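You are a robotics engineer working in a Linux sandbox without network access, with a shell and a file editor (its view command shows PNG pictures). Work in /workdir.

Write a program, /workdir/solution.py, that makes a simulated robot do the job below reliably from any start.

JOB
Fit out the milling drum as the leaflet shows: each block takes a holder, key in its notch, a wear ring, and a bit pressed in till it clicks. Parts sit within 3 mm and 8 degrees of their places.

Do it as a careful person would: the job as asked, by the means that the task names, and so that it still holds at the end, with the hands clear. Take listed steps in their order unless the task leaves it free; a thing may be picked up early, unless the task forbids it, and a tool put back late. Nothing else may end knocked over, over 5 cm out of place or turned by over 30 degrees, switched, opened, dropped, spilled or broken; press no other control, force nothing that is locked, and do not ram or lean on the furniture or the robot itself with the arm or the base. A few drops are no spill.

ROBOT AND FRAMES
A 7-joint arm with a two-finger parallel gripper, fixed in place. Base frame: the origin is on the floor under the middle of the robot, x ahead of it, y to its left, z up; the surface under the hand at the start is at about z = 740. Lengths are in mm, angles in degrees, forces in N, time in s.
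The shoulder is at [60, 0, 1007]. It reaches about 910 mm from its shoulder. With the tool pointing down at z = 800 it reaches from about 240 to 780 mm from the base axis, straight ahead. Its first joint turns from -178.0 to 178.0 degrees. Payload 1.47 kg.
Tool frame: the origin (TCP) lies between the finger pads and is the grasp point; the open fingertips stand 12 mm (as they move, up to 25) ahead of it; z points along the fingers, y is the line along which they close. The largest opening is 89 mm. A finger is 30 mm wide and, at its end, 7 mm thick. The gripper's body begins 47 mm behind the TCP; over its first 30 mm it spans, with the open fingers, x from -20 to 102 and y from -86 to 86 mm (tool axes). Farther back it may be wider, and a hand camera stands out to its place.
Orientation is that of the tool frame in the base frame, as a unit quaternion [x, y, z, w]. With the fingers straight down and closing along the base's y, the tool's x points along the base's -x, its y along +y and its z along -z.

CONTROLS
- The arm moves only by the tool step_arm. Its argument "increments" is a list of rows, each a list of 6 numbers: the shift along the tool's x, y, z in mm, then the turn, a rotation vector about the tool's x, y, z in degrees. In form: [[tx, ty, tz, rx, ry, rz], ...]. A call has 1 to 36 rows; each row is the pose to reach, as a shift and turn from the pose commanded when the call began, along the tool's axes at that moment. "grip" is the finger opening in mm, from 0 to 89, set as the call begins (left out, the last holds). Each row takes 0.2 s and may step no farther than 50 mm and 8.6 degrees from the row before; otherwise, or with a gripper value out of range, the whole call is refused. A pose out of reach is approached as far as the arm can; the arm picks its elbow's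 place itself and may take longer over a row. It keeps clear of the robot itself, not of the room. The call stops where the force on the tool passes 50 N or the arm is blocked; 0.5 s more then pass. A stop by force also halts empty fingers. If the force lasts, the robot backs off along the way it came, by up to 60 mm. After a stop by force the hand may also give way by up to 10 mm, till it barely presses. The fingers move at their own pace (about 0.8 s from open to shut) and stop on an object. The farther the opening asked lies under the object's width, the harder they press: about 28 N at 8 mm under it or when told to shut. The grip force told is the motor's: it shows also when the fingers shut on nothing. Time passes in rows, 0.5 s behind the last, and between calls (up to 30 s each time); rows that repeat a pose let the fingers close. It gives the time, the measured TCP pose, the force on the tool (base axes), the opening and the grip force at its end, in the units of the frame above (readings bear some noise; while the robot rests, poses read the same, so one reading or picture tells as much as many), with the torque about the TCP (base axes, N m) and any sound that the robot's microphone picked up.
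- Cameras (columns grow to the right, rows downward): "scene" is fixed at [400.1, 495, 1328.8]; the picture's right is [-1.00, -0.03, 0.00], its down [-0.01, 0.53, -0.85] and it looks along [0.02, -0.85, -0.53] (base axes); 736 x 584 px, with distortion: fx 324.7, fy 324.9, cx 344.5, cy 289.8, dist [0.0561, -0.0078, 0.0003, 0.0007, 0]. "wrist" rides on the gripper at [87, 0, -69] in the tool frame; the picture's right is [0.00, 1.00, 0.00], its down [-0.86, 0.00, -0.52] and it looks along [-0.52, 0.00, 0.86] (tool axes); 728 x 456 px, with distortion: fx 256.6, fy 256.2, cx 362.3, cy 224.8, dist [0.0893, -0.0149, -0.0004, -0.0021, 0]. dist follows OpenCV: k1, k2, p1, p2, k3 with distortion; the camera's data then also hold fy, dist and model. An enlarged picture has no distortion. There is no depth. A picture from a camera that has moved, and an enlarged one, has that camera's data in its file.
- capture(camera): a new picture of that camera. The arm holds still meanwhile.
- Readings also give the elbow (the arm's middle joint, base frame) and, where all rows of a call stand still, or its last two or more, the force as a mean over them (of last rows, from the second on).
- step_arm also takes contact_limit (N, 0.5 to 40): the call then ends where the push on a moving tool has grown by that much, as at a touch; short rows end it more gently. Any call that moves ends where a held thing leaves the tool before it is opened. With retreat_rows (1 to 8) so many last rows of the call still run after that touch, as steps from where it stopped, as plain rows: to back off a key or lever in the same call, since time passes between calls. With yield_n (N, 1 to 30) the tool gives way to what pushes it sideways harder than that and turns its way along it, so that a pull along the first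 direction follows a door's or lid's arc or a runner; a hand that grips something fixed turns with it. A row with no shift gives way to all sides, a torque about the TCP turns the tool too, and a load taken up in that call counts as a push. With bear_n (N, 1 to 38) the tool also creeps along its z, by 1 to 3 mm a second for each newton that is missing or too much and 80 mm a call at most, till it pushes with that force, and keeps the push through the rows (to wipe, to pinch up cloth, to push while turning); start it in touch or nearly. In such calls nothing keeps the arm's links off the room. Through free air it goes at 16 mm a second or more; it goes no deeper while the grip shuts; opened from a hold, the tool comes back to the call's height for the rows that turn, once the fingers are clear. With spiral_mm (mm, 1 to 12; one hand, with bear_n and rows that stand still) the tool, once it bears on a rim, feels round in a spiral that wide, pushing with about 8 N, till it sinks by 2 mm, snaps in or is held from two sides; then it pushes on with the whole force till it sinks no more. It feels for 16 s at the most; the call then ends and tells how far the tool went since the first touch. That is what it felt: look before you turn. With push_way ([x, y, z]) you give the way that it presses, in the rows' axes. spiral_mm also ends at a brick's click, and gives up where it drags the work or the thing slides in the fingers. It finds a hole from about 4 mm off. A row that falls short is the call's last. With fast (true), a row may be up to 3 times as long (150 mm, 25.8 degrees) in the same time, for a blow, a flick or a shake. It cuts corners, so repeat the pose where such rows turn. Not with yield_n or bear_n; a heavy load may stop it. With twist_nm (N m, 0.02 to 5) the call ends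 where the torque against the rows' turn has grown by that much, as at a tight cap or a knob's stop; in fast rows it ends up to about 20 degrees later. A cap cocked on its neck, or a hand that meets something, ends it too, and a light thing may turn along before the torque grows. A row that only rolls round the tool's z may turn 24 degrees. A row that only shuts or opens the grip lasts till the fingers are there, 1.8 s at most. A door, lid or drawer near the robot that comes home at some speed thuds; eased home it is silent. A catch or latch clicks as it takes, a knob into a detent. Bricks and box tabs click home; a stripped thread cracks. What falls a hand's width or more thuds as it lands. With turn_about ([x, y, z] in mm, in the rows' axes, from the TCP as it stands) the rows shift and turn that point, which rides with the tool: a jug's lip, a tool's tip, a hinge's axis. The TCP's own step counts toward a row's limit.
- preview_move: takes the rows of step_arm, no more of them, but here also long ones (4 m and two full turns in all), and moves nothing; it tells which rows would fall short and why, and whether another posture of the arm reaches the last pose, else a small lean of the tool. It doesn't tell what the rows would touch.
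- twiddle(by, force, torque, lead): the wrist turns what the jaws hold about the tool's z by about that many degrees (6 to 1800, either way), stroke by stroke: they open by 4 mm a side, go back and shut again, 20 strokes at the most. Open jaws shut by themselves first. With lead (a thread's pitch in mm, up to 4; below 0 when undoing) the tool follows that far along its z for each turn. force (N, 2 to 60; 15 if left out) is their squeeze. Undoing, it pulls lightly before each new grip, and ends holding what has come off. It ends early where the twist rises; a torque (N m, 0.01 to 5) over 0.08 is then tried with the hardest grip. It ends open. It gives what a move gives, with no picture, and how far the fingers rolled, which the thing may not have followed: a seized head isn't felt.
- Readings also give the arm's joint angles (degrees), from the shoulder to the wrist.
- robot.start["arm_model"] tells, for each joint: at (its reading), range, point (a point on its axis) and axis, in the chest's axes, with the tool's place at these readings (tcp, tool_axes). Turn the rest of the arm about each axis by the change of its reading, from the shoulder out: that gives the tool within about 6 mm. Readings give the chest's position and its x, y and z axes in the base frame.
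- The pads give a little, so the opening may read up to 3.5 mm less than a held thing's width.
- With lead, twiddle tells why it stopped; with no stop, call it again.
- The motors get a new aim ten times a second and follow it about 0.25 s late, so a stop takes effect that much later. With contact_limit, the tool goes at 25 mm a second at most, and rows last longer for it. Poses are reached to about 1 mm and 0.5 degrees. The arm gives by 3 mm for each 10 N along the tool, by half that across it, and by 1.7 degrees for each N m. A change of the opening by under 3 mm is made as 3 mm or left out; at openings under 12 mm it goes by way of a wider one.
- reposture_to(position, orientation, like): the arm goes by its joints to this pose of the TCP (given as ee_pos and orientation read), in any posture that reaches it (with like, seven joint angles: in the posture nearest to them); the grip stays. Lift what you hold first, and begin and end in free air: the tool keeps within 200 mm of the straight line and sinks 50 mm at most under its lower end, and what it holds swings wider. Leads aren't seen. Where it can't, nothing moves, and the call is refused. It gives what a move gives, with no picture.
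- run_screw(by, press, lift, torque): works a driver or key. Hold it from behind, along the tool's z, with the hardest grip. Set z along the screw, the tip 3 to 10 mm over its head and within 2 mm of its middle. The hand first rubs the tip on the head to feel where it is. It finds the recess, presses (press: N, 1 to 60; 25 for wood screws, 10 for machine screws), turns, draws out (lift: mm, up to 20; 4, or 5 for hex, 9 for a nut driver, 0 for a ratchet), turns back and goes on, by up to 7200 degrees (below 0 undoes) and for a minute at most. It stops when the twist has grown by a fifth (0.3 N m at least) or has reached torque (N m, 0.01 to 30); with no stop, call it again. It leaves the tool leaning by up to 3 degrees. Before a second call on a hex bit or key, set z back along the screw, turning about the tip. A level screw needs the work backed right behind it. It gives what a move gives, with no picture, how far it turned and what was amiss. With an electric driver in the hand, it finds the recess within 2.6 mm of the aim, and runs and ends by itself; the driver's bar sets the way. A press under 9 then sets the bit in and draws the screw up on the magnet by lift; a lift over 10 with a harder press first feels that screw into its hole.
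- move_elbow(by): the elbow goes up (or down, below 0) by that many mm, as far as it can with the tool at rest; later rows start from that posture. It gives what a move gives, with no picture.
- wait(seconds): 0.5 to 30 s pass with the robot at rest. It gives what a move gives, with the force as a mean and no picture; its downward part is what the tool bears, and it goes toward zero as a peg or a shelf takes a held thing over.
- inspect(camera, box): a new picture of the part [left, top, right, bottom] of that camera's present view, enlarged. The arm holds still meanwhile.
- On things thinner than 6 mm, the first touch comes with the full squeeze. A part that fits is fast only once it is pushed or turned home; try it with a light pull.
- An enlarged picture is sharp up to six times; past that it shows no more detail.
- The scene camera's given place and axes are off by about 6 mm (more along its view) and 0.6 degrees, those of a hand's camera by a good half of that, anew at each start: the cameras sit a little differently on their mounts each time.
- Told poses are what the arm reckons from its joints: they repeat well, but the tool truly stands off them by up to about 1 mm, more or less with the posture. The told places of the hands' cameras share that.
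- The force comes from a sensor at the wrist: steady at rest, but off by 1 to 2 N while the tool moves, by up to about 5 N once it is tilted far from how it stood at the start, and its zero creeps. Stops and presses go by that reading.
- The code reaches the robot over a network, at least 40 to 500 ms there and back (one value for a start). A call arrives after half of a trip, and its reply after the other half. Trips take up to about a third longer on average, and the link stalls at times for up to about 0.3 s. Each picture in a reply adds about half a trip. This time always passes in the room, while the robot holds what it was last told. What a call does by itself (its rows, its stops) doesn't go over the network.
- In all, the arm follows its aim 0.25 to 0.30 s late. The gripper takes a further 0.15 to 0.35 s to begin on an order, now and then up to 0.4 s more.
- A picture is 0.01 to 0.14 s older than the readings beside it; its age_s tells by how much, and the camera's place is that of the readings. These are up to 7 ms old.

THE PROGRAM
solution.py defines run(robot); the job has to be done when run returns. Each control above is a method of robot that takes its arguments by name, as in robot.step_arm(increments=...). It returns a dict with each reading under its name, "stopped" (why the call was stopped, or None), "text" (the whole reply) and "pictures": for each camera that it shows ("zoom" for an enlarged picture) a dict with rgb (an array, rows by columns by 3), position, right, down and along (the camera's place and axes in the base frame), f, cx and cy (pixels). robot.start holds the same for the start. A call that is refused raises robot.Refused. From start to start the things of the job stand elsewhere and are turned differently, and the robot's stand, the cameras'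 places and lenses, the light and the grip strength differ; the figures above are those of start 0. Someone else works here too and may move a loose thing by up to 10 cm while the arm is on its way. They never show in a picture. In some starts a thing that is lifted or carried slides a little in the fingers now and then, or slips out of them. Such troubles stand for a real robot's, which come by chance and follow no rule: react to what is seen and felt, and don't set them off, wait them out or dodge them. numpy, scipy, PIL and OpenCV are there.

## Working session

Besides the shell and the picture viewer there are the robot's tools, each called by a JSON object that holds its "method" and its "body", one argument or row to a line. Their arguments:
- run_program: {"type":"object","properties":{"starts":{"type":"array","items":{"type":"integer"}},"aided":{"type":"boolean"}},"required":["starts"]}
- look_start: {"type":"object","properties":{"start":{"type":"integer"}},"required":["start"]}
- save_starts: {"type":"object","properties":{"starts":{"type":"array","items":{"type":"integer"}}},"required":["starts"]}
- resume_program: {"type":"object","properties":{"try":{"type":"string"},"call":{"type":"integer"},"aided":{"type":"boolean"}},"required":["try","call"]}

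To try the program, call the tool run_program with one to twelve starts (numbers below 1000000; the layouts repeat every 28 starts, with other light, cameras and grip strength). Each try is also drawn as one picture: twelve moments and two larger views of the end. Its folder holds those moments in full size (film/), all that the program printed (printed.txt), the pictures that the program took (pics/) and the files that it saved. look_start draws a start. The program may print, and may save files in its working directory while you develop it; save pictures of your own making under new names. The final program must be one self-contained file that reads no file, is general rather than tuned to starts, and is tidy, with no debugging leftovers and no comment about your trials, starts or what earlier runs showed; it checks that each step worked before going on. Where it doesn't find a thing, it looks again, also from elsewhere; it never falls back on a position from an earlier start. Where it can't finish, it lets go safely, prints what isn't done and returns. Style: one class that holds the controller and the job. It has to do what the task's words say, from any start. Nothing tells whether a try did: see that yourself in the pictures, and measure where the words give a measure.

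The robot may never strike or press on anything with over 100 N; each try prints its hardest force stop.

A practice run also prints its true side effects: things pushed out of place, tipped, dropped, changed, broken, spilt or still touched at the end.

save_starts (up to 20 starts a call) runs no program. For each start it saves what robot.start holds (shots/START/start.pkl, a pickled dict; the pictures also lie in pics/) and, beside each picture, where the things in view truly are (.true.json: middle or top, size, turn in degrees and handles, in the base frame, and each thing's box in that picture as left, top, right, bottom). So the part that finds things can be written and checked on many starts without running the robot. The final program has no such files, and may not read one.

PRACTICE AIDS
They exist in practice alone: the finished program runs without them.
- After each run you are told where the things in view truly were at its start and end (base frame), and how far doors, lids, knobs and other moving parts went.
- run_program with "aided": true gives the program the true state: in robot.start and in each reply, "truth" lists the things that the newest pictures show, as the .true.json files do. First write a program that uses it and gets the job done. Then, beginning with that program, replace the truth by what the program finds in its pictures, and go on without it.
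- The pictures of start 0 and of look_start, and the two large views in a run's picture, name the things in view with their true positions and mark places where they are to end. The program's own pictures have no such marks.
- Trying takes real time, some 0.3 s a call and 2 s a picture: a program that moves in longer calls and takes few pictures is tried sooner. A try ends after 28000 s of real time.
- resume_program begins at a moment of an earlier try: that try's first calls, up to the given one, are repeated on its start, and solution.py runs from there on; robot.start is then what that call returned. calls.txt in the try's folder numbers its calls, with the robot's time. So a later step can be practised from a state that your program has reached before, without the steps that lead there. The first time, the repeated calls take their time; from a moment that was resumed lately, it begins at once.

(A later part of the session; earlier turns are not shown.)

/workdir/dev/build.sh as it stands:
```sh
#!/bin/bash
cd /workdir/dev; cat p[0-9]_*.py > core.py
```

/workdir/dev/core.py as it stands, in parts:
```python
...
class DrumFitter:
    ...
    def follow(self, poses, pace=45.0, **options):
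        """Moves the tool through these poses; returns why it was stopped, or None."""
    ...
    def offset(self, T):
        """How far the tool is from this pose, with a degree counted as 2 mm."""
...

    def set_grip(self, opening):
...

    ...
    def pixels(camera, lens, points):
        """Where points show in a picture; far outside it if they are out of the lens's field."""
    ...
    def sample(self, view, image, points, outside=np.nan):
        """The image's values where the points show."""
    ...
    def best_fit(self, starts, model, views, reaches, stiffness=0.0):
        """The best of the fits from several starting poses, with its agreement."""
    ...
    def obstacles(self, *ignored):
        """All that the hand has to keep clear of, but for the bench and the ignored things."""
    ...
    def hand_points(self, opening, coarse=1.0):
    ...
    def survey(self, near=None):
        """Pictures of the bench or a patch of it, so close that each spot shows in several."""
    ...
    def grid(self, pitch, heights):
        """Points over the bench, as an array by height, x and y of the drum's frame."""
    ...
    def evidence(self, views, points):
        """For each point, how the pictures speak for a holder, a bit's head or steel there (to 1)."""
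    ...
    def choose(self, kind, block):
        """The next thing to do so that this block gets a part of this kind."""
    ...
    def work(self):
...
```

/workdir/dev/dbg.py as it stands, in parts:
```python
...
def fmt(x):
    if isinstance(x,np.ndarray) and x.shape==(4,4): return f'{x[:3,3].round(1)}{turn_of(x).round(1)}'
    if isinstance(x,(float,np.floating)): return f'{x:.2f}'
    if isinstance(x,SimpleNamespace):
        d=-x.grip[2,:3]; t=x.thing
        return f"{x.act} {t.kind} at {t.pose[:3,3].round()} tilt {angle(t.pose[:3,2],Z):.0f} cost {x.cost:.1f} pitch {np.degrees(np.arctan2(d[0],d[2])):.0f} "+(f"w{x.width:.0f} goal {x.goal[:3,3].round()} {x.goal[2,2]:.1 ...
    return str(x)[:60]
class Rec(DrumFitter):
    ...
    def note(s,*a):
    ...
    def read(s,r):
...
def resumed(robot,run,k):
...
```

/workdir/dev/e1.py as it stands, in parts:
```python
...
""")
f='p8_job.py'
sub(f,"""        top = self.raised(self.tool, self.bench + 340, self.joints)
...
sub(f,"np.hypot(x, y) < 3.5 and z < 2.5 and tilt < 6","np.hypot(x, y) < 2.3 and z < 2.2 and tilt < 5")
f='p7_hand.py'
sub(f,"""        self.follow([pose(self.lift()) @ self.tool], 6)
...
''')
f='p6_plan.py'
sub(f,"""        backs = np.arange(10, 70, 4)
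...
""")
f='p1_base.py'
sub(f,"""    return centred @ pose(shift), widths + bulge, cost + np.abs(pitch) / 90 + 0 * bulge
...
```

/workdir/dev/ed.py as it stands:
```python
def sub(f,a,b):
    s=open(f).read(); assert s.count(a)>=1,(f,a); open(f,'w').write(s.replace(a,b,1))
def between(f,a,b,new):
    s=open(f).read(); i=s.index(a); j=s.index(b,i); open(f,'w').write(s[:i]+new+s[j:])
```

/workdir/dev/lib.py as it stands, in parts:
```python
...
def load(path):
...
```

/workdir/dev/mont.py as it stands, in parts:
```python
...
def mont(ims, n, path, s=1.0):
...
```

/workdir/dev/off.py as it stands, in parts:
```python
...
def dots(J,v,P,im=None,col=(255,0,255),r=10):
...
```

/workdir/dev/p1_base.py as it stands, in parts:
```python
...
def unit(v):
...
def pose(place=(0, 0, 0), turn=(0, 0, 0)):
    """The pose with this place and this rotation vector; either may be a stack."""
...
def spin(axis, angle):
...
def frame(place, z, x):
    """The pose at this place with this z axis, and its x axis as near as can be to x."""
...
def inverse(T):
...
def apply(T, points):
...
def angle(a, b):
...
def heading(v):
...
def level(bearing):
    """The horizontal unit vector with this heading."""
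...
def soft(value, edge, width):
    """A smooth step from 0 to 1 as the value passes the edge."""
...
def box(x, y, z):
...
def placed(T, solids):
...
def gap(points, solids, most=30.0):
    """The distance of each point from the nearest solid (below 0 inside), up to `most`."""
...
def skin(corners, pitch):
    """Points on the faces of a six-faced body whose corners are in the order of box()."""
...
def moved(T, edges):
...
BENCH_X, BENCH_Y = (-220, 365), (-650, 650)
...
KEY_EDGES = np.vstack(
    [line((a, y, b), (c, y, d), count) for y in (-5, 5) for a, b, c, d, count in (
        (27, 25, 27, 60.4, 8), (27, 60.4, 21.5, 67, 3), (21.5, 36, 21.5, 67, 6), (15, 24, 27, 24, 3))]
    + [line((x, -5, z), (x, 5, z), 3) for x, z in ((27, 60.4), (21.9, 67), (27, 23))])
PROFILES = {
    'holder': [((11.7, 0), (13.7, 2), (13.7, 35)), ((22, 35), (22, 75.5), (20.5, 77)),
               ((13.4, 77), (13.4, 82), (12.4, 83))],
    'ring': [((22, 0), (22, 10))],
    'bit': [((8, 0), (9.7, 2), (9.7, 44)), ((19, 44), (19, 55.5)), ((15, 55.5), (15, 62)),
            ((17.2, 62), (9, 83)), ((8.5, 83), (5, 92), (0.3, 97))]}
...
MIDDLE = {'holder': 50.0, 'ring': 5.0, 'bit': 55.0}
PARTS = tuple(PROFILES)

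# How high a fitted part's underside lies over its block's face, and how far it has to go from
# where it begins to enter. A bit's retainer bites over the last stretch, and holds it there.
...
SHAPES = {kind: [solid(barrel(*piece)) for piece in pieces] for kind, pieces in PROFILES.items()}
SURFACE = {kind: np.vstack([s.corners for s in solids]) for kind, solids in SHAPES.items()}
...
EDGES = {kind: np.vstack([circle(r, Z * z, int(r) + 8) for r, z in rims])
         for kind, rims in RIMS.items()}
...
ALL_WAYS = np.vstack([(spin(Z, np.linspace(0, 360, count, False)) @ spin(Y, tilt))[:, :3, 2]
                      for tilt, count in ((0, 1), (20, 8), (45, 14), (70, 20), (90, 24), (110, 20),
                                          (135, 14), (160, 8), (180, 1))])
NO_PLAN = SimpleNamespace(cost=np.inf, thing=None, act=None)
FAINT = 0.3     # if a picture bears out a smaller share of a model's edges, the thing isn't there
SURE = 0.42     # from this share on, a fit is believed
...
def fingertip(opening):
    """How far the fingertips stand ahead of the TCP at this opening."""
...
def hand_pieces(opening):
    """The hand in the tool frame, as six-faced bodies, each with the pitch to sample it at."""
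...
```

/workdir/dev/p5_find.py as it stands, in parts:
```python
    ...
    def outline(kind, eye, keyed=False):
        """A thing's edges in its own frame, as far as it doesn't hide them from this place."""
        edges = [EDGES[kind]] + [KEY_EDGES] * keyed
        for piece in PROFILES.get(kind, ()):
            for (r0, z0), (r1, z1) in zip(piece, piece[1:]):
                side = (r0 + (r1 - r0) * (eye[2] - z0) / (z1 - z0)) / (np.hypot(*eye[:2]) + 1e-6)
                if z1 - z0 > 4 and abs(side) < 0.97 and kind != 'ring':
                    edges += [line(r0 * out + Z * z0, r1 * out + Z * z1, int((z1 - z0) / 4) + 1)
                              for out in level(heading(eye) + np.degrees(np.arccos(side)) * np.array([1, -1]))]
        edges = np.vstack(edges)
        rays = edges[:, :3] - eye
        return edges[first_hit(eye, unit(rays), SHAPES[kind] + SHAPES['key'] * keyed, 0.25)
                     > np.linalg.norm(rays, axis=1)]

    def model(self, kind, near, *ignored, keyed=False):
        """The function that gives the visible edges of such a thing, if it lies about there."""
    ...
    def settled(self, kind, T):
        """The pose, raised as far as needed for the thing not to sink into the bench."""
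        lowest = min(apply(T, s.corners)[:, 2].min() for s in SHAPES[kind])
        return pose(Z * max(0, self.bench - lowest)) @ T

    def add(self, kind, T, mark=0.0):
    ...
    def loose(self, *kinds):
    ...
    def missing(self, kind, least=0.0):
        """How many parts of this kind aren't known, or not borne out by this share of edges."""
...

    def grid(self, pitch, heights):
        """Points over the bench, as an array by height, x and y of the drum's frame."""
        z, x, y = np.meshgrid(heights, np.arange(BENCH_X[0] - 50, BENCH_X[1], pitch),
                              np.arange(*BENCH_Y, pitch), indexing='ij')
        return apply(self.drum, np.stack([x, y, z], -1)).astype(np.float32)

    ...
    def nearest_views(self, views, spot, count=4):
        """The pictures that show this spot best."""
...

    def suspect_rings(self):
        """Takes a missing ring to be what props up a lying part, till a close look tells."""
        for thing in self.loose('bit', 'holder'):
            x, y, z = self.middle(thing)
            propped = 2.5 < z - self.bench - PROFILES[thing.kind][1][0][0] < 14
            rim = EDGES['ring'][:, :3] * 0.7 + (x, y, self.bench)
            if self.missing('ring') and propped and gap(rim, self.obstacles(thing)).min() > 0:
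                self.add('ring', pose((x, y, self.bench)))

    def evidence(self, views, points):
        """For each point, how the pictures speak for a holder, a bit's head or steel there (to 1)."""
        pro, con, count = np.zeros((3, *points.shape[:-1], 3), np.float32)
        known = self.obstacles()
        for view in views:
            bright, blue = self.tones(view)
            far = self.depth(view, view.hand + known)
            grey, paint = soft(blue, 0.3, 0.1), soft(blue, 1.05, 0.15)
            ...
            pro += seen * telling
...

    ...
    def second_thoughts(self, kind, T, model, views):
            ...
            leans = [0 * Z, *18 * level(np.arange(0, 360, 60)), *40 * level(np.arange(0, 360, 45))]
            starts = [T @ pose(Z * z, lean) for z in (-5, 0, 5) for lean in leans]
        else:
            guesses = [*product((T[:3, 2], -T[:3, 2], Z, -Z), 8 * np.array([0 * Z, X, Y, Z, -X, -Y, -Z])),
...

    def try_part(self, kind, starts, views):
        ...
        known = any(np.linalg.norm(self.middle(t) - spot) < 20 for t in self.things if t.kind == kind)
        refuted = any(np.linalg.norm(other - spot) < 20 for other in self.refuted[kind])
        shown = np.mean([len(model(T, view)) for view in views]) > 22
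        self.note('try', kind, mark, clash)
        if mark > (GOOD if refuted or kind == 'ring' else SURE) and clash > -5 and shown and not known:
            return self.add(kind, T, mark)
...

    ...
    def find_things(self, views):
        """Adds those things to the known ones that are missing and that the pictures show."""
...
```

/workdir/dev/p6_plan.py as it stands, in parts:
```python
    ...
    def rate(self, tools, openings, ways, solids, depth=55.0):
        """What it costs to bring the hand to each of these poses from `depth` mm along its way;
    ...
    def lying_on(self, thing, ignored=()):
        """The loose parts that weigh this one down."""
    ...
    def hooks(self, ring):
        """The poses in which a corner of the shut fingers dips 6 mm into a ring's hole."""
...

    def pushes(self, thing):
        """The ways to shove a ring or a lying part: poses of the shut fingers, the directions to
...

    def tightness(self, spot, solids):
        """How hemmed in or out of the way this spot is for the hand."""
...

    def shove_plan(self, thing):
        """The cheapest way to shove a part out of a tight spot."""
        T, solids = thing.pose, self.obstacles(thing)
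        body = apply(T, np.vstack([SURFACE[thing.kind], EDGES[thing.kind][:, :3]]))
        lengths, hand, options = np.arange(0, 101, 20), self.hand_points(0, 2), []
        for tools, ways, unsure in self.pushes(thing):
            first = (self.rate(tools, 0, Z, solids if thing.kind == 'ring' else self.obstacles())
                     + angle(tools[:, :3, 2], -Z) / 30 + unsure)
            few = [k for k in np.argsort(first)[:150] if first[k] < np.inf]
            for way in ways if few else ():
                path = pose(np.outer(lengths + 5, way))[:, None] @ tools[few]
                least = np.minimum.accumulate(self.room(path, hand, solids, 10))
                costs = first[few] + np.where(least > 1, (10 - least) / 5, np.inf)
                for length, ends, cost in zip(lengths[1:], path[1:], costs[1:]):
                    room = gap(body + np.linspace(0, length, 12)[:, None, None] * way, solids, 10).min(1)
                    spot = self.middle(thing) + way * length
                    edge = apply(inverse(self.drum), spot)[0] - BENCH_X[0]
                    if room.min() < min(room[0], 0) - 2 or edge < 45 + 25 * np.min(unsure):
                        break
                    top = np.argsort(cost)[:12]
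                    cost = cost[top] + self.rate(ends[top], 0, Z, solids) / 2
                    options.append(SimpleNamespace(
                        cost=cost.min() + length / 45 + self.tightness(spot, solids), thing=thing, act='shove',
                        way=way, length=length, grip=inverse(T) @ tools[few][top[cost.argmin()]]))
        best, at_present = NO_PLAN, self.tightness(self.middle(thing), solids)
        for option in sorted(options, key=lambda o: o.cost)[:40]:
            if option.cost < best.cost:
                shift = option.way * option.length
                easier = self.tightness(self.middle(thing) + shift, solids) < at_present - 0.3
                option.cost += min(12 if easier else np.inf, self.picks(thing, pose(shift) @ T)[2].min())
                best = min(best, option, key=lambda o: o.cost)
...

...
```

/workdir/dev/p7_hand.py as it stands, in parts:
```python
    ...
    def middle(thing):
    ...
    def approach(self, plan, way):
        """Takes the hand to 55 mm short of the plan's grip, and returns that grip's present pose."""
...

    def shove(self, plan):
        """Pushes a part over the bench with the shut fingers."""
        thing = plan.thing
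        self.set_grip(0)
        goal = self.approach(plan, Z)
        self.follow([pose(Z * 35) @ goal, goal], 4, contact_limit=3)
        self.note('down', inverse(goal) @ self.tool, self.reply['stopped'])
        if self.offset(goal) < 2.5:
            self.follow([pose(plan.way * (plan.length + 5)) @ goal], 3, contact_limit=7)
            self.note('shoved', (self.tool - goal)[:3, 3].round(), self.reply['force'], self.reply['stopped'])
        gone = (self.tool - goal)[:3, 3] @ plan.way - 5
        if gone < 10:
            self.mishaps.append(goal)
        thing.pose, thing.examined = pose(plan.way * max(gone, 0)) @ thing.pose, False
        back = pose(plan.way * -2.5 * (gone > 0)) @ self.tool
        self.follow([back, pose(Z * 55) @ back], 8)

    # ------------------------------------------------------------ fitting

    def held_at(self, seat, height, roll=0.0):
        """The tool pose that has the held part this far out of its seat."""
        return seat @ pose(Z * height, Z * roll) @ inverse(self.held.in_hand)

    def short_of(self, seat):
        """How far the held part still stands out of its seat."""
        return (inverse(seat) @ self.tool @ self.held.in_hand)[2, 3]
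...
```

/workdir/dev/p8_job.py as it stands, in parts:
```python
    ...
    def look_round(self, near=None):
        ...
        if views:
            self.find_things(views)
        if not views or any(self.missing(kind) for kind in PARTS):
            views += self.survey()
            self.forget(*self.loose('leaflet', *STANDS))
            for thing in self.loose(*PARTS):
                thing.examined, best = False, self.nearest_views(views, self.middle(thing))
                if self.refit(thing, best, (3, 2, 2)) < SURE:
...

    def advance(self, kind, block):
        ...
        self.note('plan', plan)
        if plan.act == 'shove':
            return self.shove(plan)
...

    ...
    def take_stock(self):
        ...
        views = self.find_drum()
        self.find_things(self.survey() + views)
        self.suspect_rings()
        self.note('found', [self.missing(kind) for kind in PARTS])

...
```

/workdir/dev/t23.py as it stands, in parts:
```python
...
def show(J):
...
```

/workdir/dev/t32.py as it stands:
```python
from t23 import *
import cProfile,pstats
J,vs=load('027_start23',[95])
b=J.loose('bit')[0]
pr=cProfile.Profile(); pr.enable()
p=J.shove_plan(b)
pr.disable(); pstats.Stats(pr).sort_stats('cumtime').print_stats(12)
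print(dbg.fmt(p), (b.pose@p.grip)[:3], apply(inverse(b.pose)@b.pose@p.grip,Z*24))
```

```bash
cd /workdir/dev; cat > e2.py <<'E'
from ed import *
between('p6_plan.py',"    def pushes(self, thing):","    def tightness(",'''    def rolling(self, bit):
        """The ways to roll a lying bit aside, with an edge of the shut fingertips on its collar."""
        top, side = apply(bit.pose, 50 * Z) + 21 * Z, unit(np.cross(Z, bit.pose[:3, 2]))
        leans = np.arange(-40, 41, 10)
        local = spin(Z, [[0], [180]]) @ spin(X, leans) @ pose(
            -7.5 * np.outer(np.sign(leans), Y) - Z * fingertip(0))
        return [SimpleNamespace(act='roll', tools=frame(top - lead * way, -Z, way) @ local.reshape(-1, 4, 4),
                                ways=[way], lengths=[lead + 12], strokes=[2 * lead + 24], unsure=0)
                for way in (side, -side) for lead in (12, 6, 0)]

    def pushing(self, thing):
        """The ways to push a lying part with the shut fingers, lengthwise or sideways."""
        T, is_bit = thing.pose, thing.kind == 'bit'
        radius, shank = PROFILES[thing.kind][0][-1]
        length, axis = PROFILES[thing.kind][-1][-1][1], unit(T[:3, 2] * (1, 1, 0))
        own = placed(T, SHAPES[thing.kind] + SHAPES['key'] * thing.keyed)
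        fingers = np.vstack([skin(c, 6) for c, _ in hand_pieces(0)[:8:4]])
        leans = np.arange(-36, 37, 12)
        aside, roll, *lean = np.array(list(product((-6, 0, 6), range(0, 360, 30), leans, leans))).T
        local = (pose(np.outer(aside, Y), np.c_[lean[0], lean[1], 0 * roll]) @ spin(Z, roll)
                 @ pose(-Z * fingertip(0)))
        backs, out = np.arange(10, 70, 4), (T[:3, 3] - self.shoulder) * (1, 1, 0)
        down = unit(out) * np.clip((np.linalg.norm(out) - 650) / 200, 0, 1) - Z
        # Where along the part, how far over its axis, at what angle to it, and how unsure that is.
        touches = [(0, -6, 0, 0), (shank, radius + 2.5, 0, 1), (length, -4, 180, 6 * is_bit)] + [
            (along, up, turn, unsure + 3 * is_bit) for turn in (90, -90)
            for along, up, unsure in ((50, -10, 2), (10, -5, 4), (length - 8, -4, 4))]
        found = []
        for along, up, turn, unsure in touches:
            spot, way = apply(T, Z * along) + Z * up, level(heading(axis) + turn)
            tools = frame(spot, down, way) @ local
            tools = pose(np.outer(spot[2] - apply(tools, fingers)[..., 2].min(1), Z)) @ tools
            fine = self.room(pose(-14 * way) @ tools, self.hand_points(0, 3), self.obstacles(thing), 5) > -2
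            if fine.any():
                path = pose(-np.outer(backs, way))[:, None] @ tools[fine]
                clear = gap(apply(path, fingers), own, 5).min(-1) > 4
                starts = path[clear.argmax(0), np.arange(fine.sum())]
                bites = gap(apply(pose(15 * way) @ starts, fingers), own, 5).min(-1) < -3
                costs = (unsure + np.abs(aside) / 10 + 1.5 * (roll % 90 > 0))[fine]
                spread = np.array([-1, 0, 1]) * (15 if turn % 180 else 5)
                found.append(SimpleNamespace(
                    act='shove', tools=starts, ways=level(heading(way) + spread), lengths=SHOVES,
                    strokes=SHOVES + 5, unsure=np.where(bites, costs, np.inf)))
        return found

    def nudges(self, thing):
        """The ways to move a ring or a lying part without gripping it. Each has poses of the shut
        fingers, directions, how far part and fingers go, and a cost for how unsure the outcome is."""
        lying = abs(thing.pose[2, 2]) < 0.8
        if self.lying_on(thing) or lying == (thing.kind == 'ring'):
            return []
        if thing.kind == 'ring':
            return [SimpleNamespace(act='shove', tools=self.hooks(thing), ways=level(np.arange(0, 360, 20)),
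                                    lengths=SHOVES, strokes=SHOVES + 5, unsure=0)]
        rolls = thing.kind == 'bit' and abs(thing.pose[2, 2]) < 0.2
        return self.pushing(thing) + (self.rolling(thing) if rolls else [])

''')
between('p6_plan.py',"    def shove_plan(self, thing):","        best, at_present",'''    def shove_plan(self, thing):
        """The cheapest way to shove or roll a part out of a tight spot."""
        T, solids = thing.pose, self.obstacles(thing)
        body = apply(T, np.vstack([SURFACE[thing.kind], EDGES[thing.kind][:, :3]]))
        hand, options = self.hand_points(0, 2), []
        for nudge in self.nudges(thing):
            first = (self.rate(nudge.tools, 0, Z, solids if thing.kind == 'ring' else self.obstacles())
                     + angle(nudge.tools[:, :3, 2], -Z) / 30 + nudge.unsure)
            few = [k for k in np.argsort(first)[:150] if first[k] < np.inf]
            tools, first = nudge.tools[few], first[few]
            for way in nudge.ways if few else ():
                least = 10
                for length, stroke in zip(nudge.lengths, nudge.strokes):
                    path = pose(np.outer((stroke - 12, stroke), way))[:, None] @ tools
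                    least = np.minimum(least, self.room(path, hand, solids, 10).min(0))
                    room = gap(body + np.linspace(0, length, 12)[:, None, None] * way, solids, 10).min(1)
                    spot = self.middle(thing) + way * length
                    edge = apply(inverse(self.drum), spot)[0] - BENCH_X[0]
                    outward = way @ self.drum[:3, 0] < 0.2
                    if (least.max() < 1 or room.min() < min(room[0], 0) - 2
                            or edge < 45 + 25 * np.min(nudge.unsure) * outward):
                        break
                    costs = first + np.where(least > 1, (10 - least) / 5, np.inf)
                    top = np.argsort(costs)[:12]
                    costs = costs[top] + self.rate(path[-1, top], 0, Z, solids) / 2
                    options.append(SimpleNamespace(
                        cost=costs.min() + length / 45 + self.tightness(spot, solids), thing=thing,
                        act=nudge.act, way=way, length=length, stroke=stroke,
                        grip=inverse(T) @ tools[top[costs.argmin()]]))
''')
sub('p1_base.py',"NO_PLAN =","SHOVES = np.arange(20, 101, 20)\nNO_PLAN =")
between('p7_hand.py',"    def shove(self, plan):","    # ------------------------------------------------------------ fitting",'''    def shove(self, plan):
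        """Pushes or rolls a part over the bench with the shut fingers."""
        thing = plan.thing
        self.set_grip(0)
        goal = self.approach(plan, Z)
        self.follow([pose(Z * 35) @ goal, goal], 4, contact_limit=3)
        self.note('down', inverse(goal) @ self.tool, self.reply['stopped'])
        arrived, stroke = self.offset(goal) < 2.5, pose(plan.way * plan.stroke)
        if arrived and plan.act == 'roll':
            bearing = dict(bear_n=4, push_way=(-self.tool[2, :3]).tolist())
            self.follow([self.tool] * 4, **bearing)
            self.note('bears', (self.tool - goal)[:3, 3], self.reply['force'])
            self.follow([stroke @ self.tool], 1.5, **bearing)
        elif arrived:
            # A bit rolls on at the speed it was pushed with.
            self.follow([stroke @ goal], 1.2 if thing.kind == 'bit' else 3, contact_limit=7)
        self.note('shoved', (self.tool - goal)[:3, 3].round(), self.reply['force'], self.reply['stopped'])
        share = np.clip((self.tool - goal)[:3, 3] @ plan.way / plan.stroke, 0, 1)
        if share * plan.stroke < 15:
            self.mishaps.append(goal)
        thing.pose, thing.examined = pose(plan.way * plan.length * share) @ thing.pose, False
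        back = pose(plan.way * -2.5 * (arrived and plan.act == 'shove')) @ self.tool
        self.follow([back, pose(Z * 55) @ back], 8)

''')
sub('p8_job.py',"if plan.act == 'shove':","if plan.act in ('shove', 'roll'):")
sub('dbg.py',"x.act!='shove'","x.act not in('shove','roll')")
E
python3 e2.py; ./build.sh; python3 t32.py | cut -c1-150
```

```text
         1667522 function calls in 9.291 seconds

   Ordered by: cumulative time
   List reduced from 207 to 12 due to restriction <12>

   ncalls  tottime  percall  cumtime  percall filename:lineno(function)
        1    0.012    0.012    9.291    9.291 /workdir/dev/core.py:1485(shove_plan)
       27    0.179    0.007    6.979    0.258 /workdir/dev/core.py:1255(rate)
      236    2.585    0.011    3.921    0.017 /workdir/dev/core.py:109(gap)
       54    0.007    0.000    3.540    0.066 /workdir/dev/core.py:439(postures)
       78    0.364    0.005    3.442    0.044 /workdir/dev/core.py:412(solve)
        1    0.000    0.000    2.043    2.043 /workdir/dev/core.py:1467(nudges)
        1    0.027    0.027    2.042    2.042 /workdir/dev/core.py:1432(pushing)
     1665    0.577    0.000    1.571    0.001 /workdir/dev/core.py:398(forward)
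     3291    1.253    0.000    1.259    0.000 /workdir/dev/core.py:54(apply)
     1560    0.259    0.000    0.929    0.001 /workdir/dev/core.py:59(turn_of)
        2    0.001    0.000    0.894    0.447 /workdir/dev/core.py:1316(picks)
        2    0.001    0.000    0.888    0.444 /workdir/dev/core.py:1293(rate_grips)


roll bit at [ 551. -198.  758.] tilt 90 cost 6.0 pitch -0 [-18.  -3.   0.] [[   0.99    0.15   -0.    549.46]
 [   0.15   -0.99   -0.   -147.32]
 [   0.     -0.     -1.    803.88]] [ 10.27 -19.52  50.09]
```

```bash
cd /workdir; sed -n '/419 v94/,+9p' runs/027_start23/log.txt | cut -c1-150; sed -n 420,431p runs/027_start23/calls.txt
cat > solution.py <<'E'
import sys; sys.path.insert(0,'/workdir/dev')
from dbg import *
def run(robot):
    J=resumed(robot,'027_start23',96)
    J.things+=[t for t in pickle.load(open('/workdir/runs/027_start23/v095.pkl','rb'))['things'] if t.kind=='bit' and t.block is None]
    J.sound_up_to='bit'
    J.work()
    print(open('log.txt').read())
E
```

```text
[419 v94] push [-0.7 -0.8  3.4][-1.1  0.3 -0.1] 4.64 [-9.2, -0.5, 7.7] False
[422 v95] refit bit 0.72 [ 0.2  0.  -0.4][-0.2  0.   0. ]
== state 422 bit 2 t=867
[428] heard snap
[428 v95] press -0.79 ['snap'] [-7.4, -1.8, 9.1] [ 2.  -0.4  0.8][-0.1  0.4 -0.2] [ 0.72  1.5  -2.91]
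== state 429 bit 3 t=884
[429 v95] !!! found no way to take a bit
[439 v99] try bit 0.69 6.17
[439 v99] found [0, 0, 0]
== state 439 bit 3 t=926
420 865.5 s step_arm
421 867.3 s step_arm
422 867.4 s inspect
423 869.0 s step_arm
424 871.4 s reposture_to
425 873.0 s reposture_to
426 874.0 s step_arm
427 876.5 s step_arm
428 882.1 s step_arm
429 883.6 s step_arm
430 914.6 s step_arm
431 916.8 s reposture_to
```

{"method": "resume_program", "body": {
  "try": "027_start23",
  "call": 429
}}

```text
start 23: the program ran to its end; ended at 1072 s after 105 calls; force stops 0; side effects: none; picture: runs/033_start23/film.png
truly, at the start (base frame, mm): bit holder middle [474.0, 317.0, 781.0], turned -81.0 degrees; wear ring middle [486.0, -345.0, 745.0], turned -145.0 degrees; bit holder middle [409.0, 237.0, 781.0], turned 142.0 degrees; wear ring middle [432.0, 8.0, 745.0], turned 162.0 degrees; bit holder middle [422.0, 118.0, 781.0], turned -167.0 degrees; wear ring middle [428.0, -87.0, 745.0], turned 155.0 degrees; bit holder middle [431.0, 508.0, 781.0], turned -79.0 degrees; wear ring middle [771.0, -279.0, 745.0], turned 57.0 degrees; cutter bit middle [546.0, -149.0, 759.0], turned -172.0 degrees; cutter bit middle [644.0, -293.0, 759.0], turned -51.0 degrees; cutter bit middle [576.0, -276.0, 759.0], turned -56.0 degrees; cutter bit middle [419.0, -230.0, 759.0], turned 140.0 degrees
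truly, at the end (base frame, mm): bit holder middle [579.0, 140.0, 874.0], turned -90.0 degrees; wear ring middle [522.0, 220.0, 914.0], turned 42.0 degrees; bit holder middle [616.0, 60.0, 865.0], turned -90.0 degrees; wear ring middle [641.0, -20.0, 892.0], turned -152.0 degrees; bit holder middle [650.0, -20.0, 852.0], turned -89.0 degrees; wear ring middle [602.0, 60.0, 903.0], turned -127.0 degrees; bit holder middle [543.0, 220.0, 879.0], turned -90.0 degrees; wear ring middle [562.0, 140.0, 911.0], turned -167.0 degrees; cutter bit middle [517.0, 220.0, 922.0], turned 36.0 degrees; cutter bit middle [558.0, 140.0, 920.0], turned 60.0 degrees; cutter bit middle [599.0, 59.0, 913.0], turned -125.0 degrees; cutter bit middle [639.0, -21.0, 901.0], turned -95.0 degrees; leaflet middle [855.0, 54.0, 873.0], turned -97.0 degrees; bit block middle [634.0, -180.0, 760.0], turned -92.0 degrees
 90 cost 6.3 pitch -0 [-18.  -3.   0.]
[13 v3] refit bit 0.75 [-0.3 -0.1 -0.1][ 0.1 -0.   0. ]
[14 v3] down [-0.5 -0.3 -0. ][0.  0.  0.4] None
[15 v3] bears [-0.04  0.09 -2.85] [-1.1, 0.7, 5.4]
[16 v3] shoved [-34.  -5.  -2.] [0.9, 1.5, 5.0] None
== state 17 bit 3 t=933
[25 v5] refit bit 0.28 [-2.5 -1.7 -1. ][-2.2  2.6 -0. ]
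[25 v5] second thoughts 0.76 [ 5.6  1.  -0. ][ 0.2  0.3 -1.7]
== state 25 bit 3 t=943
[25 v5] plan shift bit at [ 540. -198.  759.] tilt 90 cost 8.2 pitch 75 w19 goal [ 542. -422.  759.] 0.0
[30 v6] refit bit 0.73 [0.3 0.3 0. ][-0.  -0.1 -0. ]
[31 v6] down [0.1 0.5 0.5][-0.2 -0.2  0. ] None
[32 v6] grip 19.10 19.40 [-0.8, -0.4, 0.0]
[33 v6] lift 19.10 [0.2, 0.2, -3.1] None [ 0.  0. 30.]
[37 v7] in hand 0.78 [ 0.9 -0.1  0. ][ 0. -0. -0.]
[39 v7] lowered [ 1.  -0.1 -3.5][-0.  -0.2  0.2] stopped in row 9: the force on the tool changed by as much a
== state 41 bit 3 t=973
[51 v9] refit bit 0.82 [-0.1 -0.5 -0.4][ 0.3 -0.3  0. ]
== state 51 bit 3 t=987
[51 v9] plan fit bit at [ 542. -423.  759.] tilt 90 cost 2.2 pitch 75 w38 goal [543. 219. 883.] 0.8
[54 v10] refit bit 0.79 [ 0.   0.2 -0.4][ 0. -0. -0.]
[55 v10] down [ 0.2  0.5 -0.5][-0.  -0.3  0.1] None
[56 v10] grip 37.10 38.00 [0.1, 0.0, 0.3]
[57 v10] lift 37.10 [0.3, 0.3, -2.8] None [ 0.  0. 30.]
[62 v11] in hand 0.82 [ 0.3 -0.1  0.3][-0.1 -0.9  0. ]
[62 v11] seat 0.76 [ 0.1 -0.   0. ][0. 0. 0.] 116
[64 v11] in [ 0.5  0.4 23.6][-0.1 -0.3  0.2] [1.5, 0.1, -6.8]
[65 v11] push [-0.3  0.4  2.1][ 1.7  0.3 -0.6] 2.63 [-8.4, 0.8, 5.1] False
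[68 v12] refit bit 0.76 [-0.  -0.   0.2][-0.  0.  0.]
== state 68 bit 3 t=1022
[74 v12] bear 0.00 5.76 [-0.52  0.43 -0.35] [0. 0. 0.] 
[75 v12] bear -0.30 3.10 [ 0.36 -0.47  0.24] [-0.07 -0.   -0.05] 
[76 v12] bear 2.52 1.60 [-0.04 -0.41 -0.03] [-0.29  0.41 -0.19] 
[77 v12] bear 7.38 1.63 [-0.3  -2.95 -0.2 ] [-0.77  0.23 -0.52] 
[78 v12] bear 9.38 0.69 [-0.67 -0.94 -0.45] [-0.85  0.03 -0.58] 
[79] heard snap
[79 v12] bear 12.01 -1.25 [-0.14 -1.22 -0.09] [-0.68  1.04 -0.46] snap
[80 v12] bear 12.82 -1.25 [ 0.16 -1.02  0.11] [-1.82  2.45 -1.23] 
[81 v12] bear 10.92 -1.25 [ 0.16 -0.92  0.11] [-0.67  3.44 -0.45] 
[82 v12] press 0.00 ['', '', '', '', '', 'snap', '', '', ''] [-3.6, -0.1, 1.8] [ 0.2 -1.2  1.3][ 0.  -0.3 -0.4] [-0.66  2.47 -2.23]
== state 83 end None t=1041
[93 v14] check bit 3 0.78 [ 0.3 -0.4 -0.8] 0.16
[93 v14] check bit 2 0.78 [ 0.  -0.5 -0.1] 0.67
[103 v16] check bit 1 0.75 [ 0.6 -0.2 -0.6] 0.45
[103 v16] check bit 0 0.77 [ 0.4 -0.3  0.2] 0.47
```

```bash
cd /workdir/dev; python3 vv.py ../runs/027_start26 3 0.7 70 71 72 73 74 98; sed -n '/299 v69/,/found/p' ../runs/027_start26/log.txt | cut -c1-130
```

```text
[299 v69] refit ring 0.86 [-0.5 -0.4  0. ][ 0.1 -0.5  0. ]
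== state 299 ring 3 t=608
[299 v69] plan fit ring at [636. 174. 740.] tilt 0 cost 2.0 pitch 8 w44 goal [357. 385. 911.] 0.8
[304 v70] refit ring 0.80 [0.  0.3 0.1][-0.1  0.  -0. ]
[305 v70] down [-0.1  0.7  0.7][ 0.1 -0.1 -0.1] None
[306 v70] grip 43.70 44.00 [-0.2, -0.7, 0.5]
[307 v70] lift 43.70 [-0.4, -0.5, -0.2] None [21. 21. 75.]
[308] heard thud
[308] STOP stopped in row 4: the held thing left the tool; the commanded pose is now the measured one
[308 v70] !!! the ring slipped out of the fingers
[318 v74] try ring 0.19 -1.37
[318 v74] try ring 0.54 -14.90
[318 v74] try ring 0.11 -2.05
[318 v74] try ring 0.45 -5.77
[318 v74] try ring 0.15 1.78
[318 v74] try ring 0.20 -1.38
[318 v74] try ring 0.11 -1.22
[318 v74] try ring 0.38 -4.90
[318 v74] try ring 0.36 -14.25
[318 v74] try ring 0.57 -11.77
[318 v74] try ring 0.39 -3.20
[318 v74] try ring 0.21 -10.11
[318 v74] try ring 0.36 -6.95
[318 v74] try ring 0.12 8.72
[318 v74] try ring 0.14 9.55
[318 v74] try ring 0.36 -0.72
[318 v74] try ring 0.40 1.41
[318 v74] try ring 0.34 -8.18
[318 v74] try ring 0.44 -8.73
[318 v74] try ring 0.19 -6.82
[318 v74] try ring 0.31 0.44
[318 v74] try ring 0.21 -4.99
[318 v74] try ring 0.11 -4.13
[318 v74] try ring 0.21 1.96
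[318 v74] try ring 0.34 -4.70
[318 v74] try ring 0.44 -8.71
[318 v74] try ring 0.36 -8.08
[318 v74] try ring 0.19 1.54
[318 v74] try ring 0.30 5.11
[318 v74] try ring 0.16 0.21
[318 v74] try ring 0.49 -6.48
[318 v74] try ring 0.40 -5.66
[318 v74] try ring 0.39 -6.69
[318 v74] try ring 0.48 -7.82
[318 v74] try ring 0.39 -4.98
[318 v74] try ring 0.34 -4.94
[318 v74] try ring 0.37 -6.32
[318 v74] try ring 0.18 -1.64
[318 v74] try ring 0.40 2.07
[318 v74] try ring 0.22 -1.76
[339 v84] refit bit 0.20 [ 1.2 -3.8  0.6][-2.5 -1.3  0. ]
[339 v84] refit bit 0.68 [-0.3 -0.2  0.2][-0.2  0.   0. ]
[339 v84] refit bit 0.43 [-2.7  0.3 -0.3][-1.1  4.2  0. ]
[339 v84] refit bit 0.69 [-0.1  0.5  0.1][0.4 0.2 0. ]
[339 v84] try bit 0.67 6.89
[339 v84] try ring 0.42 -20.42
[339 v84] try ring 0.55 -5.84
[339 v84] try ring 0.48 -5.13
[339 v84] try ring 0.61 -6.83
[339 v84] try ring 0.18 -1.43
[339 v84] try ring 0.38 -4.40
[339 v84] try ring 0.42 -8.31
[339 v84] try ring 0.36 -4.94
[339 v84] try ring 0.37 -12.24
[339 v84] try ring 0.56 -5.87
[339 v84] try ring 0.47 -5.74
[339 v84] try ring 0.49 -7.81
[339 v84] try ring 0.52 -5.28
[339 v84] try ring 0.57 -17.42
[339 v84] try ring 0.58 -17.93
[339 v84] try ring 0.22 0.84
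[339 v84] try ring 0.36 -2.91
[339 v84] try ring 0.43 -8.99
[339 v84] try ring 0.33 -2.76
[339 v84] try ring 0.20 -5.58
[339 v84] try ring 0.17 -0.72
[339 v84] try ring 0.36 -9.59
[339 v84] try ring 0.21 3.22
[339 v84] try ring 0.30 -2.04
[339 v84] try ring 0.29 -2.48
[339 v84] try ring 0.36 -7.31
[339 v84] try ring 0.18 -1.02
[339 v84] try ring 0.33 -5.17
[339 v84] try ring 0.35 -9.35
[339 v84] try ring 0.40 -8.60
[339 v84] try ring 0.40 -7.81
[339 v84] try ring 0.49 -5.93
[339 v84] try ring 0.49 -7.94
[339 v84] try ring 0.33 -4.01
[339 v84] try ring 0.34 -4.88
[339 v84] try ring 0.37 -4.62
[339 v84] try ring 0.29 -4.68
[339 v84] try ring 0.21 1.63
[339 v84] try ring 0.12 -1.32
[339 v84] try ring 0.21 7.98
[339 v84] try ring 0.12 -1.22
[339 v84] try ring 0.61 -4.47
[339 v84] found [0, 1, 0]
```

View /workdir/view/a.png

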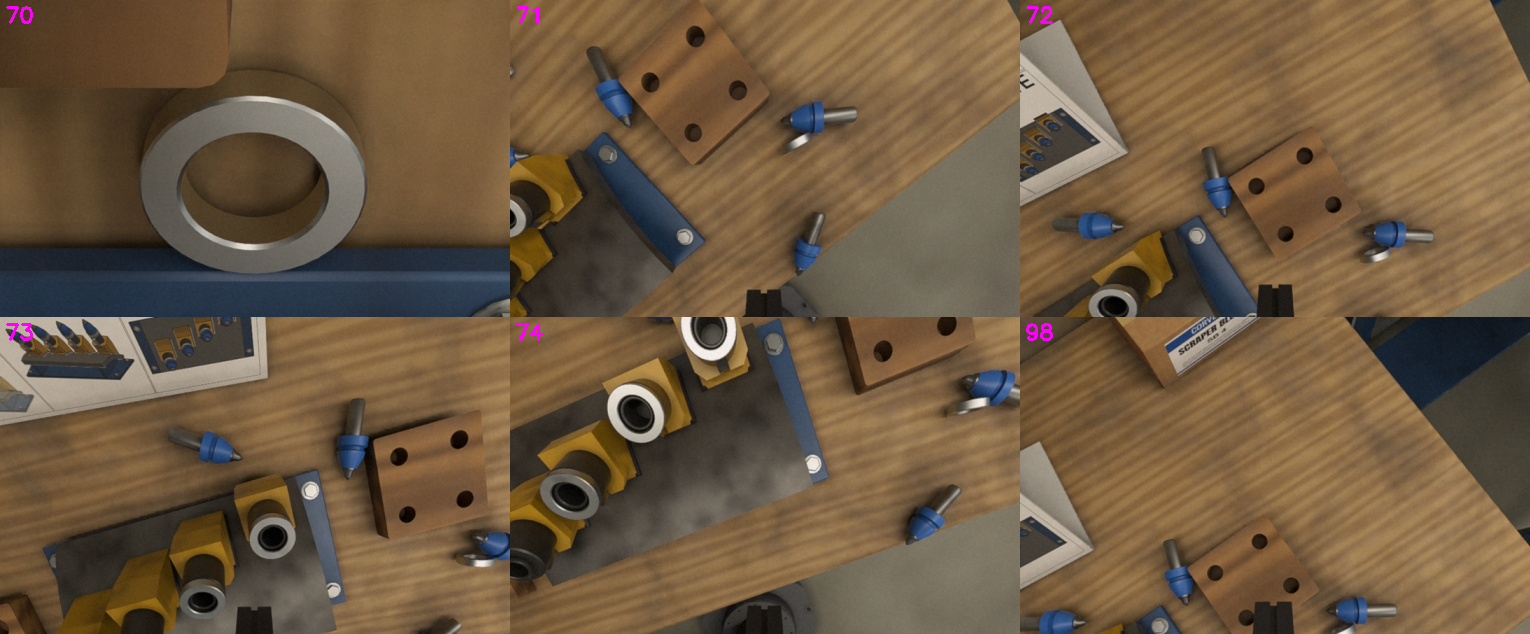

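```bash
cd /workdir/dev; cat > t34.py <<'E'
from t23 import *
def blobs(J,vs):
    t0=time.time()
    points=J.grid(4,np.arange(4,48,4)); s=J.evidence(vs,points)[...,2]
    s[gap(points,J.obstacles(),6)<3]=0
    b=ndimage.gaussian_filter(np.maximum(s,0),2)
    pk=np.argwhere((b==ndimage.maximum_filter(b,11))&(b>0.01))
    for at in sorted(map(tuple,pk),key=lambda a:-b[a])[:6]: print('   ',points[at].round(),round(b[at],3))
    print(time.time()-t0)
for ks in (range(71,75),range(71,85),range(89,99),range(99,109)):
    J,vs=load('027_start26',list(ks)); 
    if ks[0]==71: show(J)
    blobs(J,vs)
E
python3 t34.py
```

```text
leaflet None [637. 553. 739.] 0
holder stand None [230. 562. 739.] 0
bit stand None [760. 146. 740.] 0
bit None [741. 264. 759.] 89
bit None [656. 409. 759.] 89
bit None [737.  -4. 758.] 88
bit None [566. -17. 759.] 90
holder 2 [450. 366. 883.] 28
holder 0 [616. 305. 862.] 16
holder 1 [533. 336. 874.] 22
holder 3 [367. 396. 888.] 34
ring 1 [525. 328. 904.] 22
ring 2 [441. 356. 912.] 28
ring 0 [609. 299. 893.] 16
    [708.  15. 767.] 0.393
    [774. 264. 759.] 0.326
    [586. -12. 743.] 0.081
    [738. 227. 759.] 0.054
    [745. -22. 783.] 0.049
    [507. 472. 743.] 0.026
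0.7075445652008057
leaflet None [637. 553. 739.] 0
holder stand None [230. 562. 739.] 0
bit stand None [760. 146. 740.] 0
bit None [741. 264. 759.] 89
bit None [656. 409. 759.] 89
bit None [737.  -4. 758.] 88
bit None [566. -17. 759.] 90
holder 2 [450. 366. 883.] 28
holder 0 [616. 305. 862.] 16
holder 1 [533. 336. 874.] 22
holder 3 [367. 396. 888.] 34
ring 1 [525. 328. 904.] 22
ring 2 [441. 356. 912.] 28
ring 0 [609. 299. 893.] 16
    [708.  15. 771.] 0.419
    [774. 264. 763.] 0.341
    [462. 517. 743.] 0.15
    [260. 637. 743.] 0.144
    [289. 609. 743.] 0.114
    [641. 351. 743.] 0.114
2.086757183074951
    [711.  12. 767.] 0.42
    [258. 640. 743.] 0.147
    [459. 519. 743.] 0.138
    [300. 598. 743.] 0.13
    [519. 460. 743.] 0.129
    [641. 351. 743.] 0.112
1.4048397541046143
    [711.  12. 767.] 0.437
    [522. 458. 743.] 0.143
    [258. 640. 743.] 0.141
    [456. 522. 743.] 0.137
    [630. 356. 743.] 0.12
    [286. 612. 743.] 0.12
1.447817325592041
```

```bash
cd /workdir/dev; cat > e2.py <<'E'
from ed import *
sub('p5_find.py',"""        edges = [EDGES[kind]] + [KEY_EDGES] * keyed
""","""        edges = [EDGES[kind]] + [KEY_EDGES] * keyed
        if kind == 'ring' and eye[2] < 5:
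            edges = [moved(FLIPPED, EDGES[kind])]
""")
sub('p1_base.py',"PARTS = tuple(PROFILES)\n","PARTS = tuple(PROFILES)\nFLIPPED = pose(10 * Z, 180 * X)     # a ring is the same either way up\n")
sub('p5_find.py','''        """The pose, raised as far as needed for the thing not to sink into the bench."""
''','''        """The pose, raised as far as needed for the thing not to sink into the bench."""
        T = T @ FLIPPED if kind == 'ring' and T[2, 2] < 0 else T
''')
between('p5_find.py',"    def suspect_rings(self):","    def evidence(",'''    def ring_guesses(self, spot, views):
        """The poses about this spot, upright or not, in which a ring's rims lie on the most edges."""
        turns = np.array([frame(spot, way, (0.3, 0.7, 0.1)) @ pose(-5 * Z)
                          for way in ALL_WAYS if way[2] > -0.1])
        poses = (pose(box(*[np.arange(-15, 16, 5)] * 3))[:, None] @ turns).reshape(-1, 4, 4)
        poses = poses[apply(poses, SURFACE['ring'])[..., 2].min(1) > self.bench - 4]
        marks = 0
        for view in views:
            eye = view.camera[:3, 3]
            slope = np.linalg.norm(np.gradient(view.lab, axis=(0, 1)), axis=(0, 3))
            sharp = cv2.GaussianBlur(np.float32(soft(slope, 3, 1.5)), (0, 0),
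                                     1.5 * view.lens['f'] / np.linalg.norm(eye - spot))
            behind = ((eye - spot) * poses[:, :3, 2]).sum(1) < 0
            rims = apply(np.where(behind[:, None, None], poses @ FLIPPED, poses), EDGES['ring'][:, :3])
            marks += np.sqrt(self.sample(view, sharp, rims, 0.0)).mean(1)
        return poses[np.argsort(-marks)[:40]]

    def suspect_rings(self, views):
        """Takes a missing ring to be the steel that nothing known explains, or else what props up a
        lying part, till a close look tells."""
        if not self.missing('ring'):
            return
        points = self.grid(4, np.arange(4, 90, 4))
        steel = np.maximum(0, self.evidence(views, points)[..., 2])
        blob = ndimage.gaussian_filter(steel * (gap(points, self.obstacles(), 6) > 3), 2)
        peaks = (blob == ndimage.maximum_filter(blob, 15)) & (blob > 0.2)
        for spot in points[peaks][np.argsort(-blob[peaks])]:
            best = self.nearest_views(views, spot)
            if self.missing('ring') and best and not self.is_refuted('ring', spot):
                T, mark = self.best_fit(self.ring_guesses(spot, best), self.model('ring', spot), best,
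                                        (4, 3, 3, 2, 2), [0, 0, 0, 0, 0, 1])
                self.note('suspect', spot, mark, T)
                self.add('ring', T)
        for thing in self.loose('bit', 'holder'):
            x, y, z = self.middle(thing)
            propped = 2.5 < z - self.bench - PROFILES[thing.kind][1][0][0] < 14
            rim = EDGES['ring'][:, :3] * 0.7 + (x, y, self.bench)
            if self.missing('ring') and propped and gap(rim, self.obstacles(thing)).min() > 0:
                self.add('ring', pose((x, y, self.bench)))

''')
sub('p5_find.py',"""        refuted = any(np.linalg.norm(other - spot) < 20 for other in self.refuted[kind])
""","")
sub('p5_find.py',"GOOD if refuted or kind == 'ring' else SURE","GOOD if kind == 'ring' or self.is_refuted(kind, spot) else SURE")
sub('p5_find.py',"    def grid(self",'''    def is_refuted(self, kind, spot):
        return any(np.linalg.norm(other - spot) < 20 for other in self.refuted[kind])

    def grid(self''')
sub('p5_find.py',"""            starts = [T @ pose(Z * z, lean) for z in (-5, 0, 5) for lean in leans]
""","""            starts = [T @ pose(Z * z, lean) for z in (-5, 0, 5) for lean in leans]
""")
sub('p8_job.py',"""            self.find_things(views)
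            self.suspect_rings()
""","""            self.find_things(views)
            self.suspect_rings(views)
""")
sub('p8_job.py',"""        self.find_things(self.survey() + views)
        self.suspect_rings()
""","""        views += self.survey()
        self.find_things(views)
        self.suspect_rings(views)
""")
E
python3 e2.py; ./build.sh; cat > t34.py <<'E'
from t23 import *
ims=[]
for ks in (range(89,99),range(99,109),range(109,119)):
    J,vs=load('027_start26',list(ks)); t0=time.time()
    J.suspect_rings(vs); print(time.time()-t0)
    r=J.loose('ring')[0]; print(J.middle(r),r.pose[:3,2])
    for v in J.nearest_views(vs,J.middle(r)):
        im=dots(J,v,J.model('ring',J.middle(r),r)(r.pose,v),r=6); u=J.pixels(v.camera,v.lens,J.middle(r)[None])[0].astype(int)
        im=np.pad(im,((50,50),(50,50),(0,0)))[u[1]:u[1]+100,u[0]:u[0]+100]; ims.append(cv2.resize(im,None,fx=3,fy=3))
    try: print(dbg.fmt(J.choose('ring',3)))
    except Trouble as e: print(e)
mont(ims,4,'/workdir/view/a.png')
E
python3 t34.py
```

```text
   suspect [710.74  11.76 767.42] 0.57 [715.   13.1 768. ][-36.  -96.2  87. ]
3.1018052101135254
[710.95  10.15 768.09] [-0.8  -0.6   0.01]
fit ring at [715.  13. 768.] tilt 89 cost 8.7 pitch 60 w44 goal [357. 385. 911.] 0.8
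   suspect [710.74  11.76 763.42] 0.53 [714.1  15.6 770.9][-38.5 -96.5  84.3]
3.1794092655181885
[709.95  12.81 770.79] [0.83 0.56 0.02]
shift bit at [750. -57. 756.] tilt 87 cost 6.5 pitch 60 w19 goal [885. -96. 758.] 0.0
   suspect [710.74  11.76 767.42] 0.57 [706.9   6.8 768.3][ 61.6  92.9 101.5]
3.1781890392303467
[711.02   9.67 768.14] [-0.82 -0.58  0.02]
fit ring at [715.  13. 768.] tilt 89 cost 7.9 pitch 60 w44 goal [357. 385. 911.] 0.8
```

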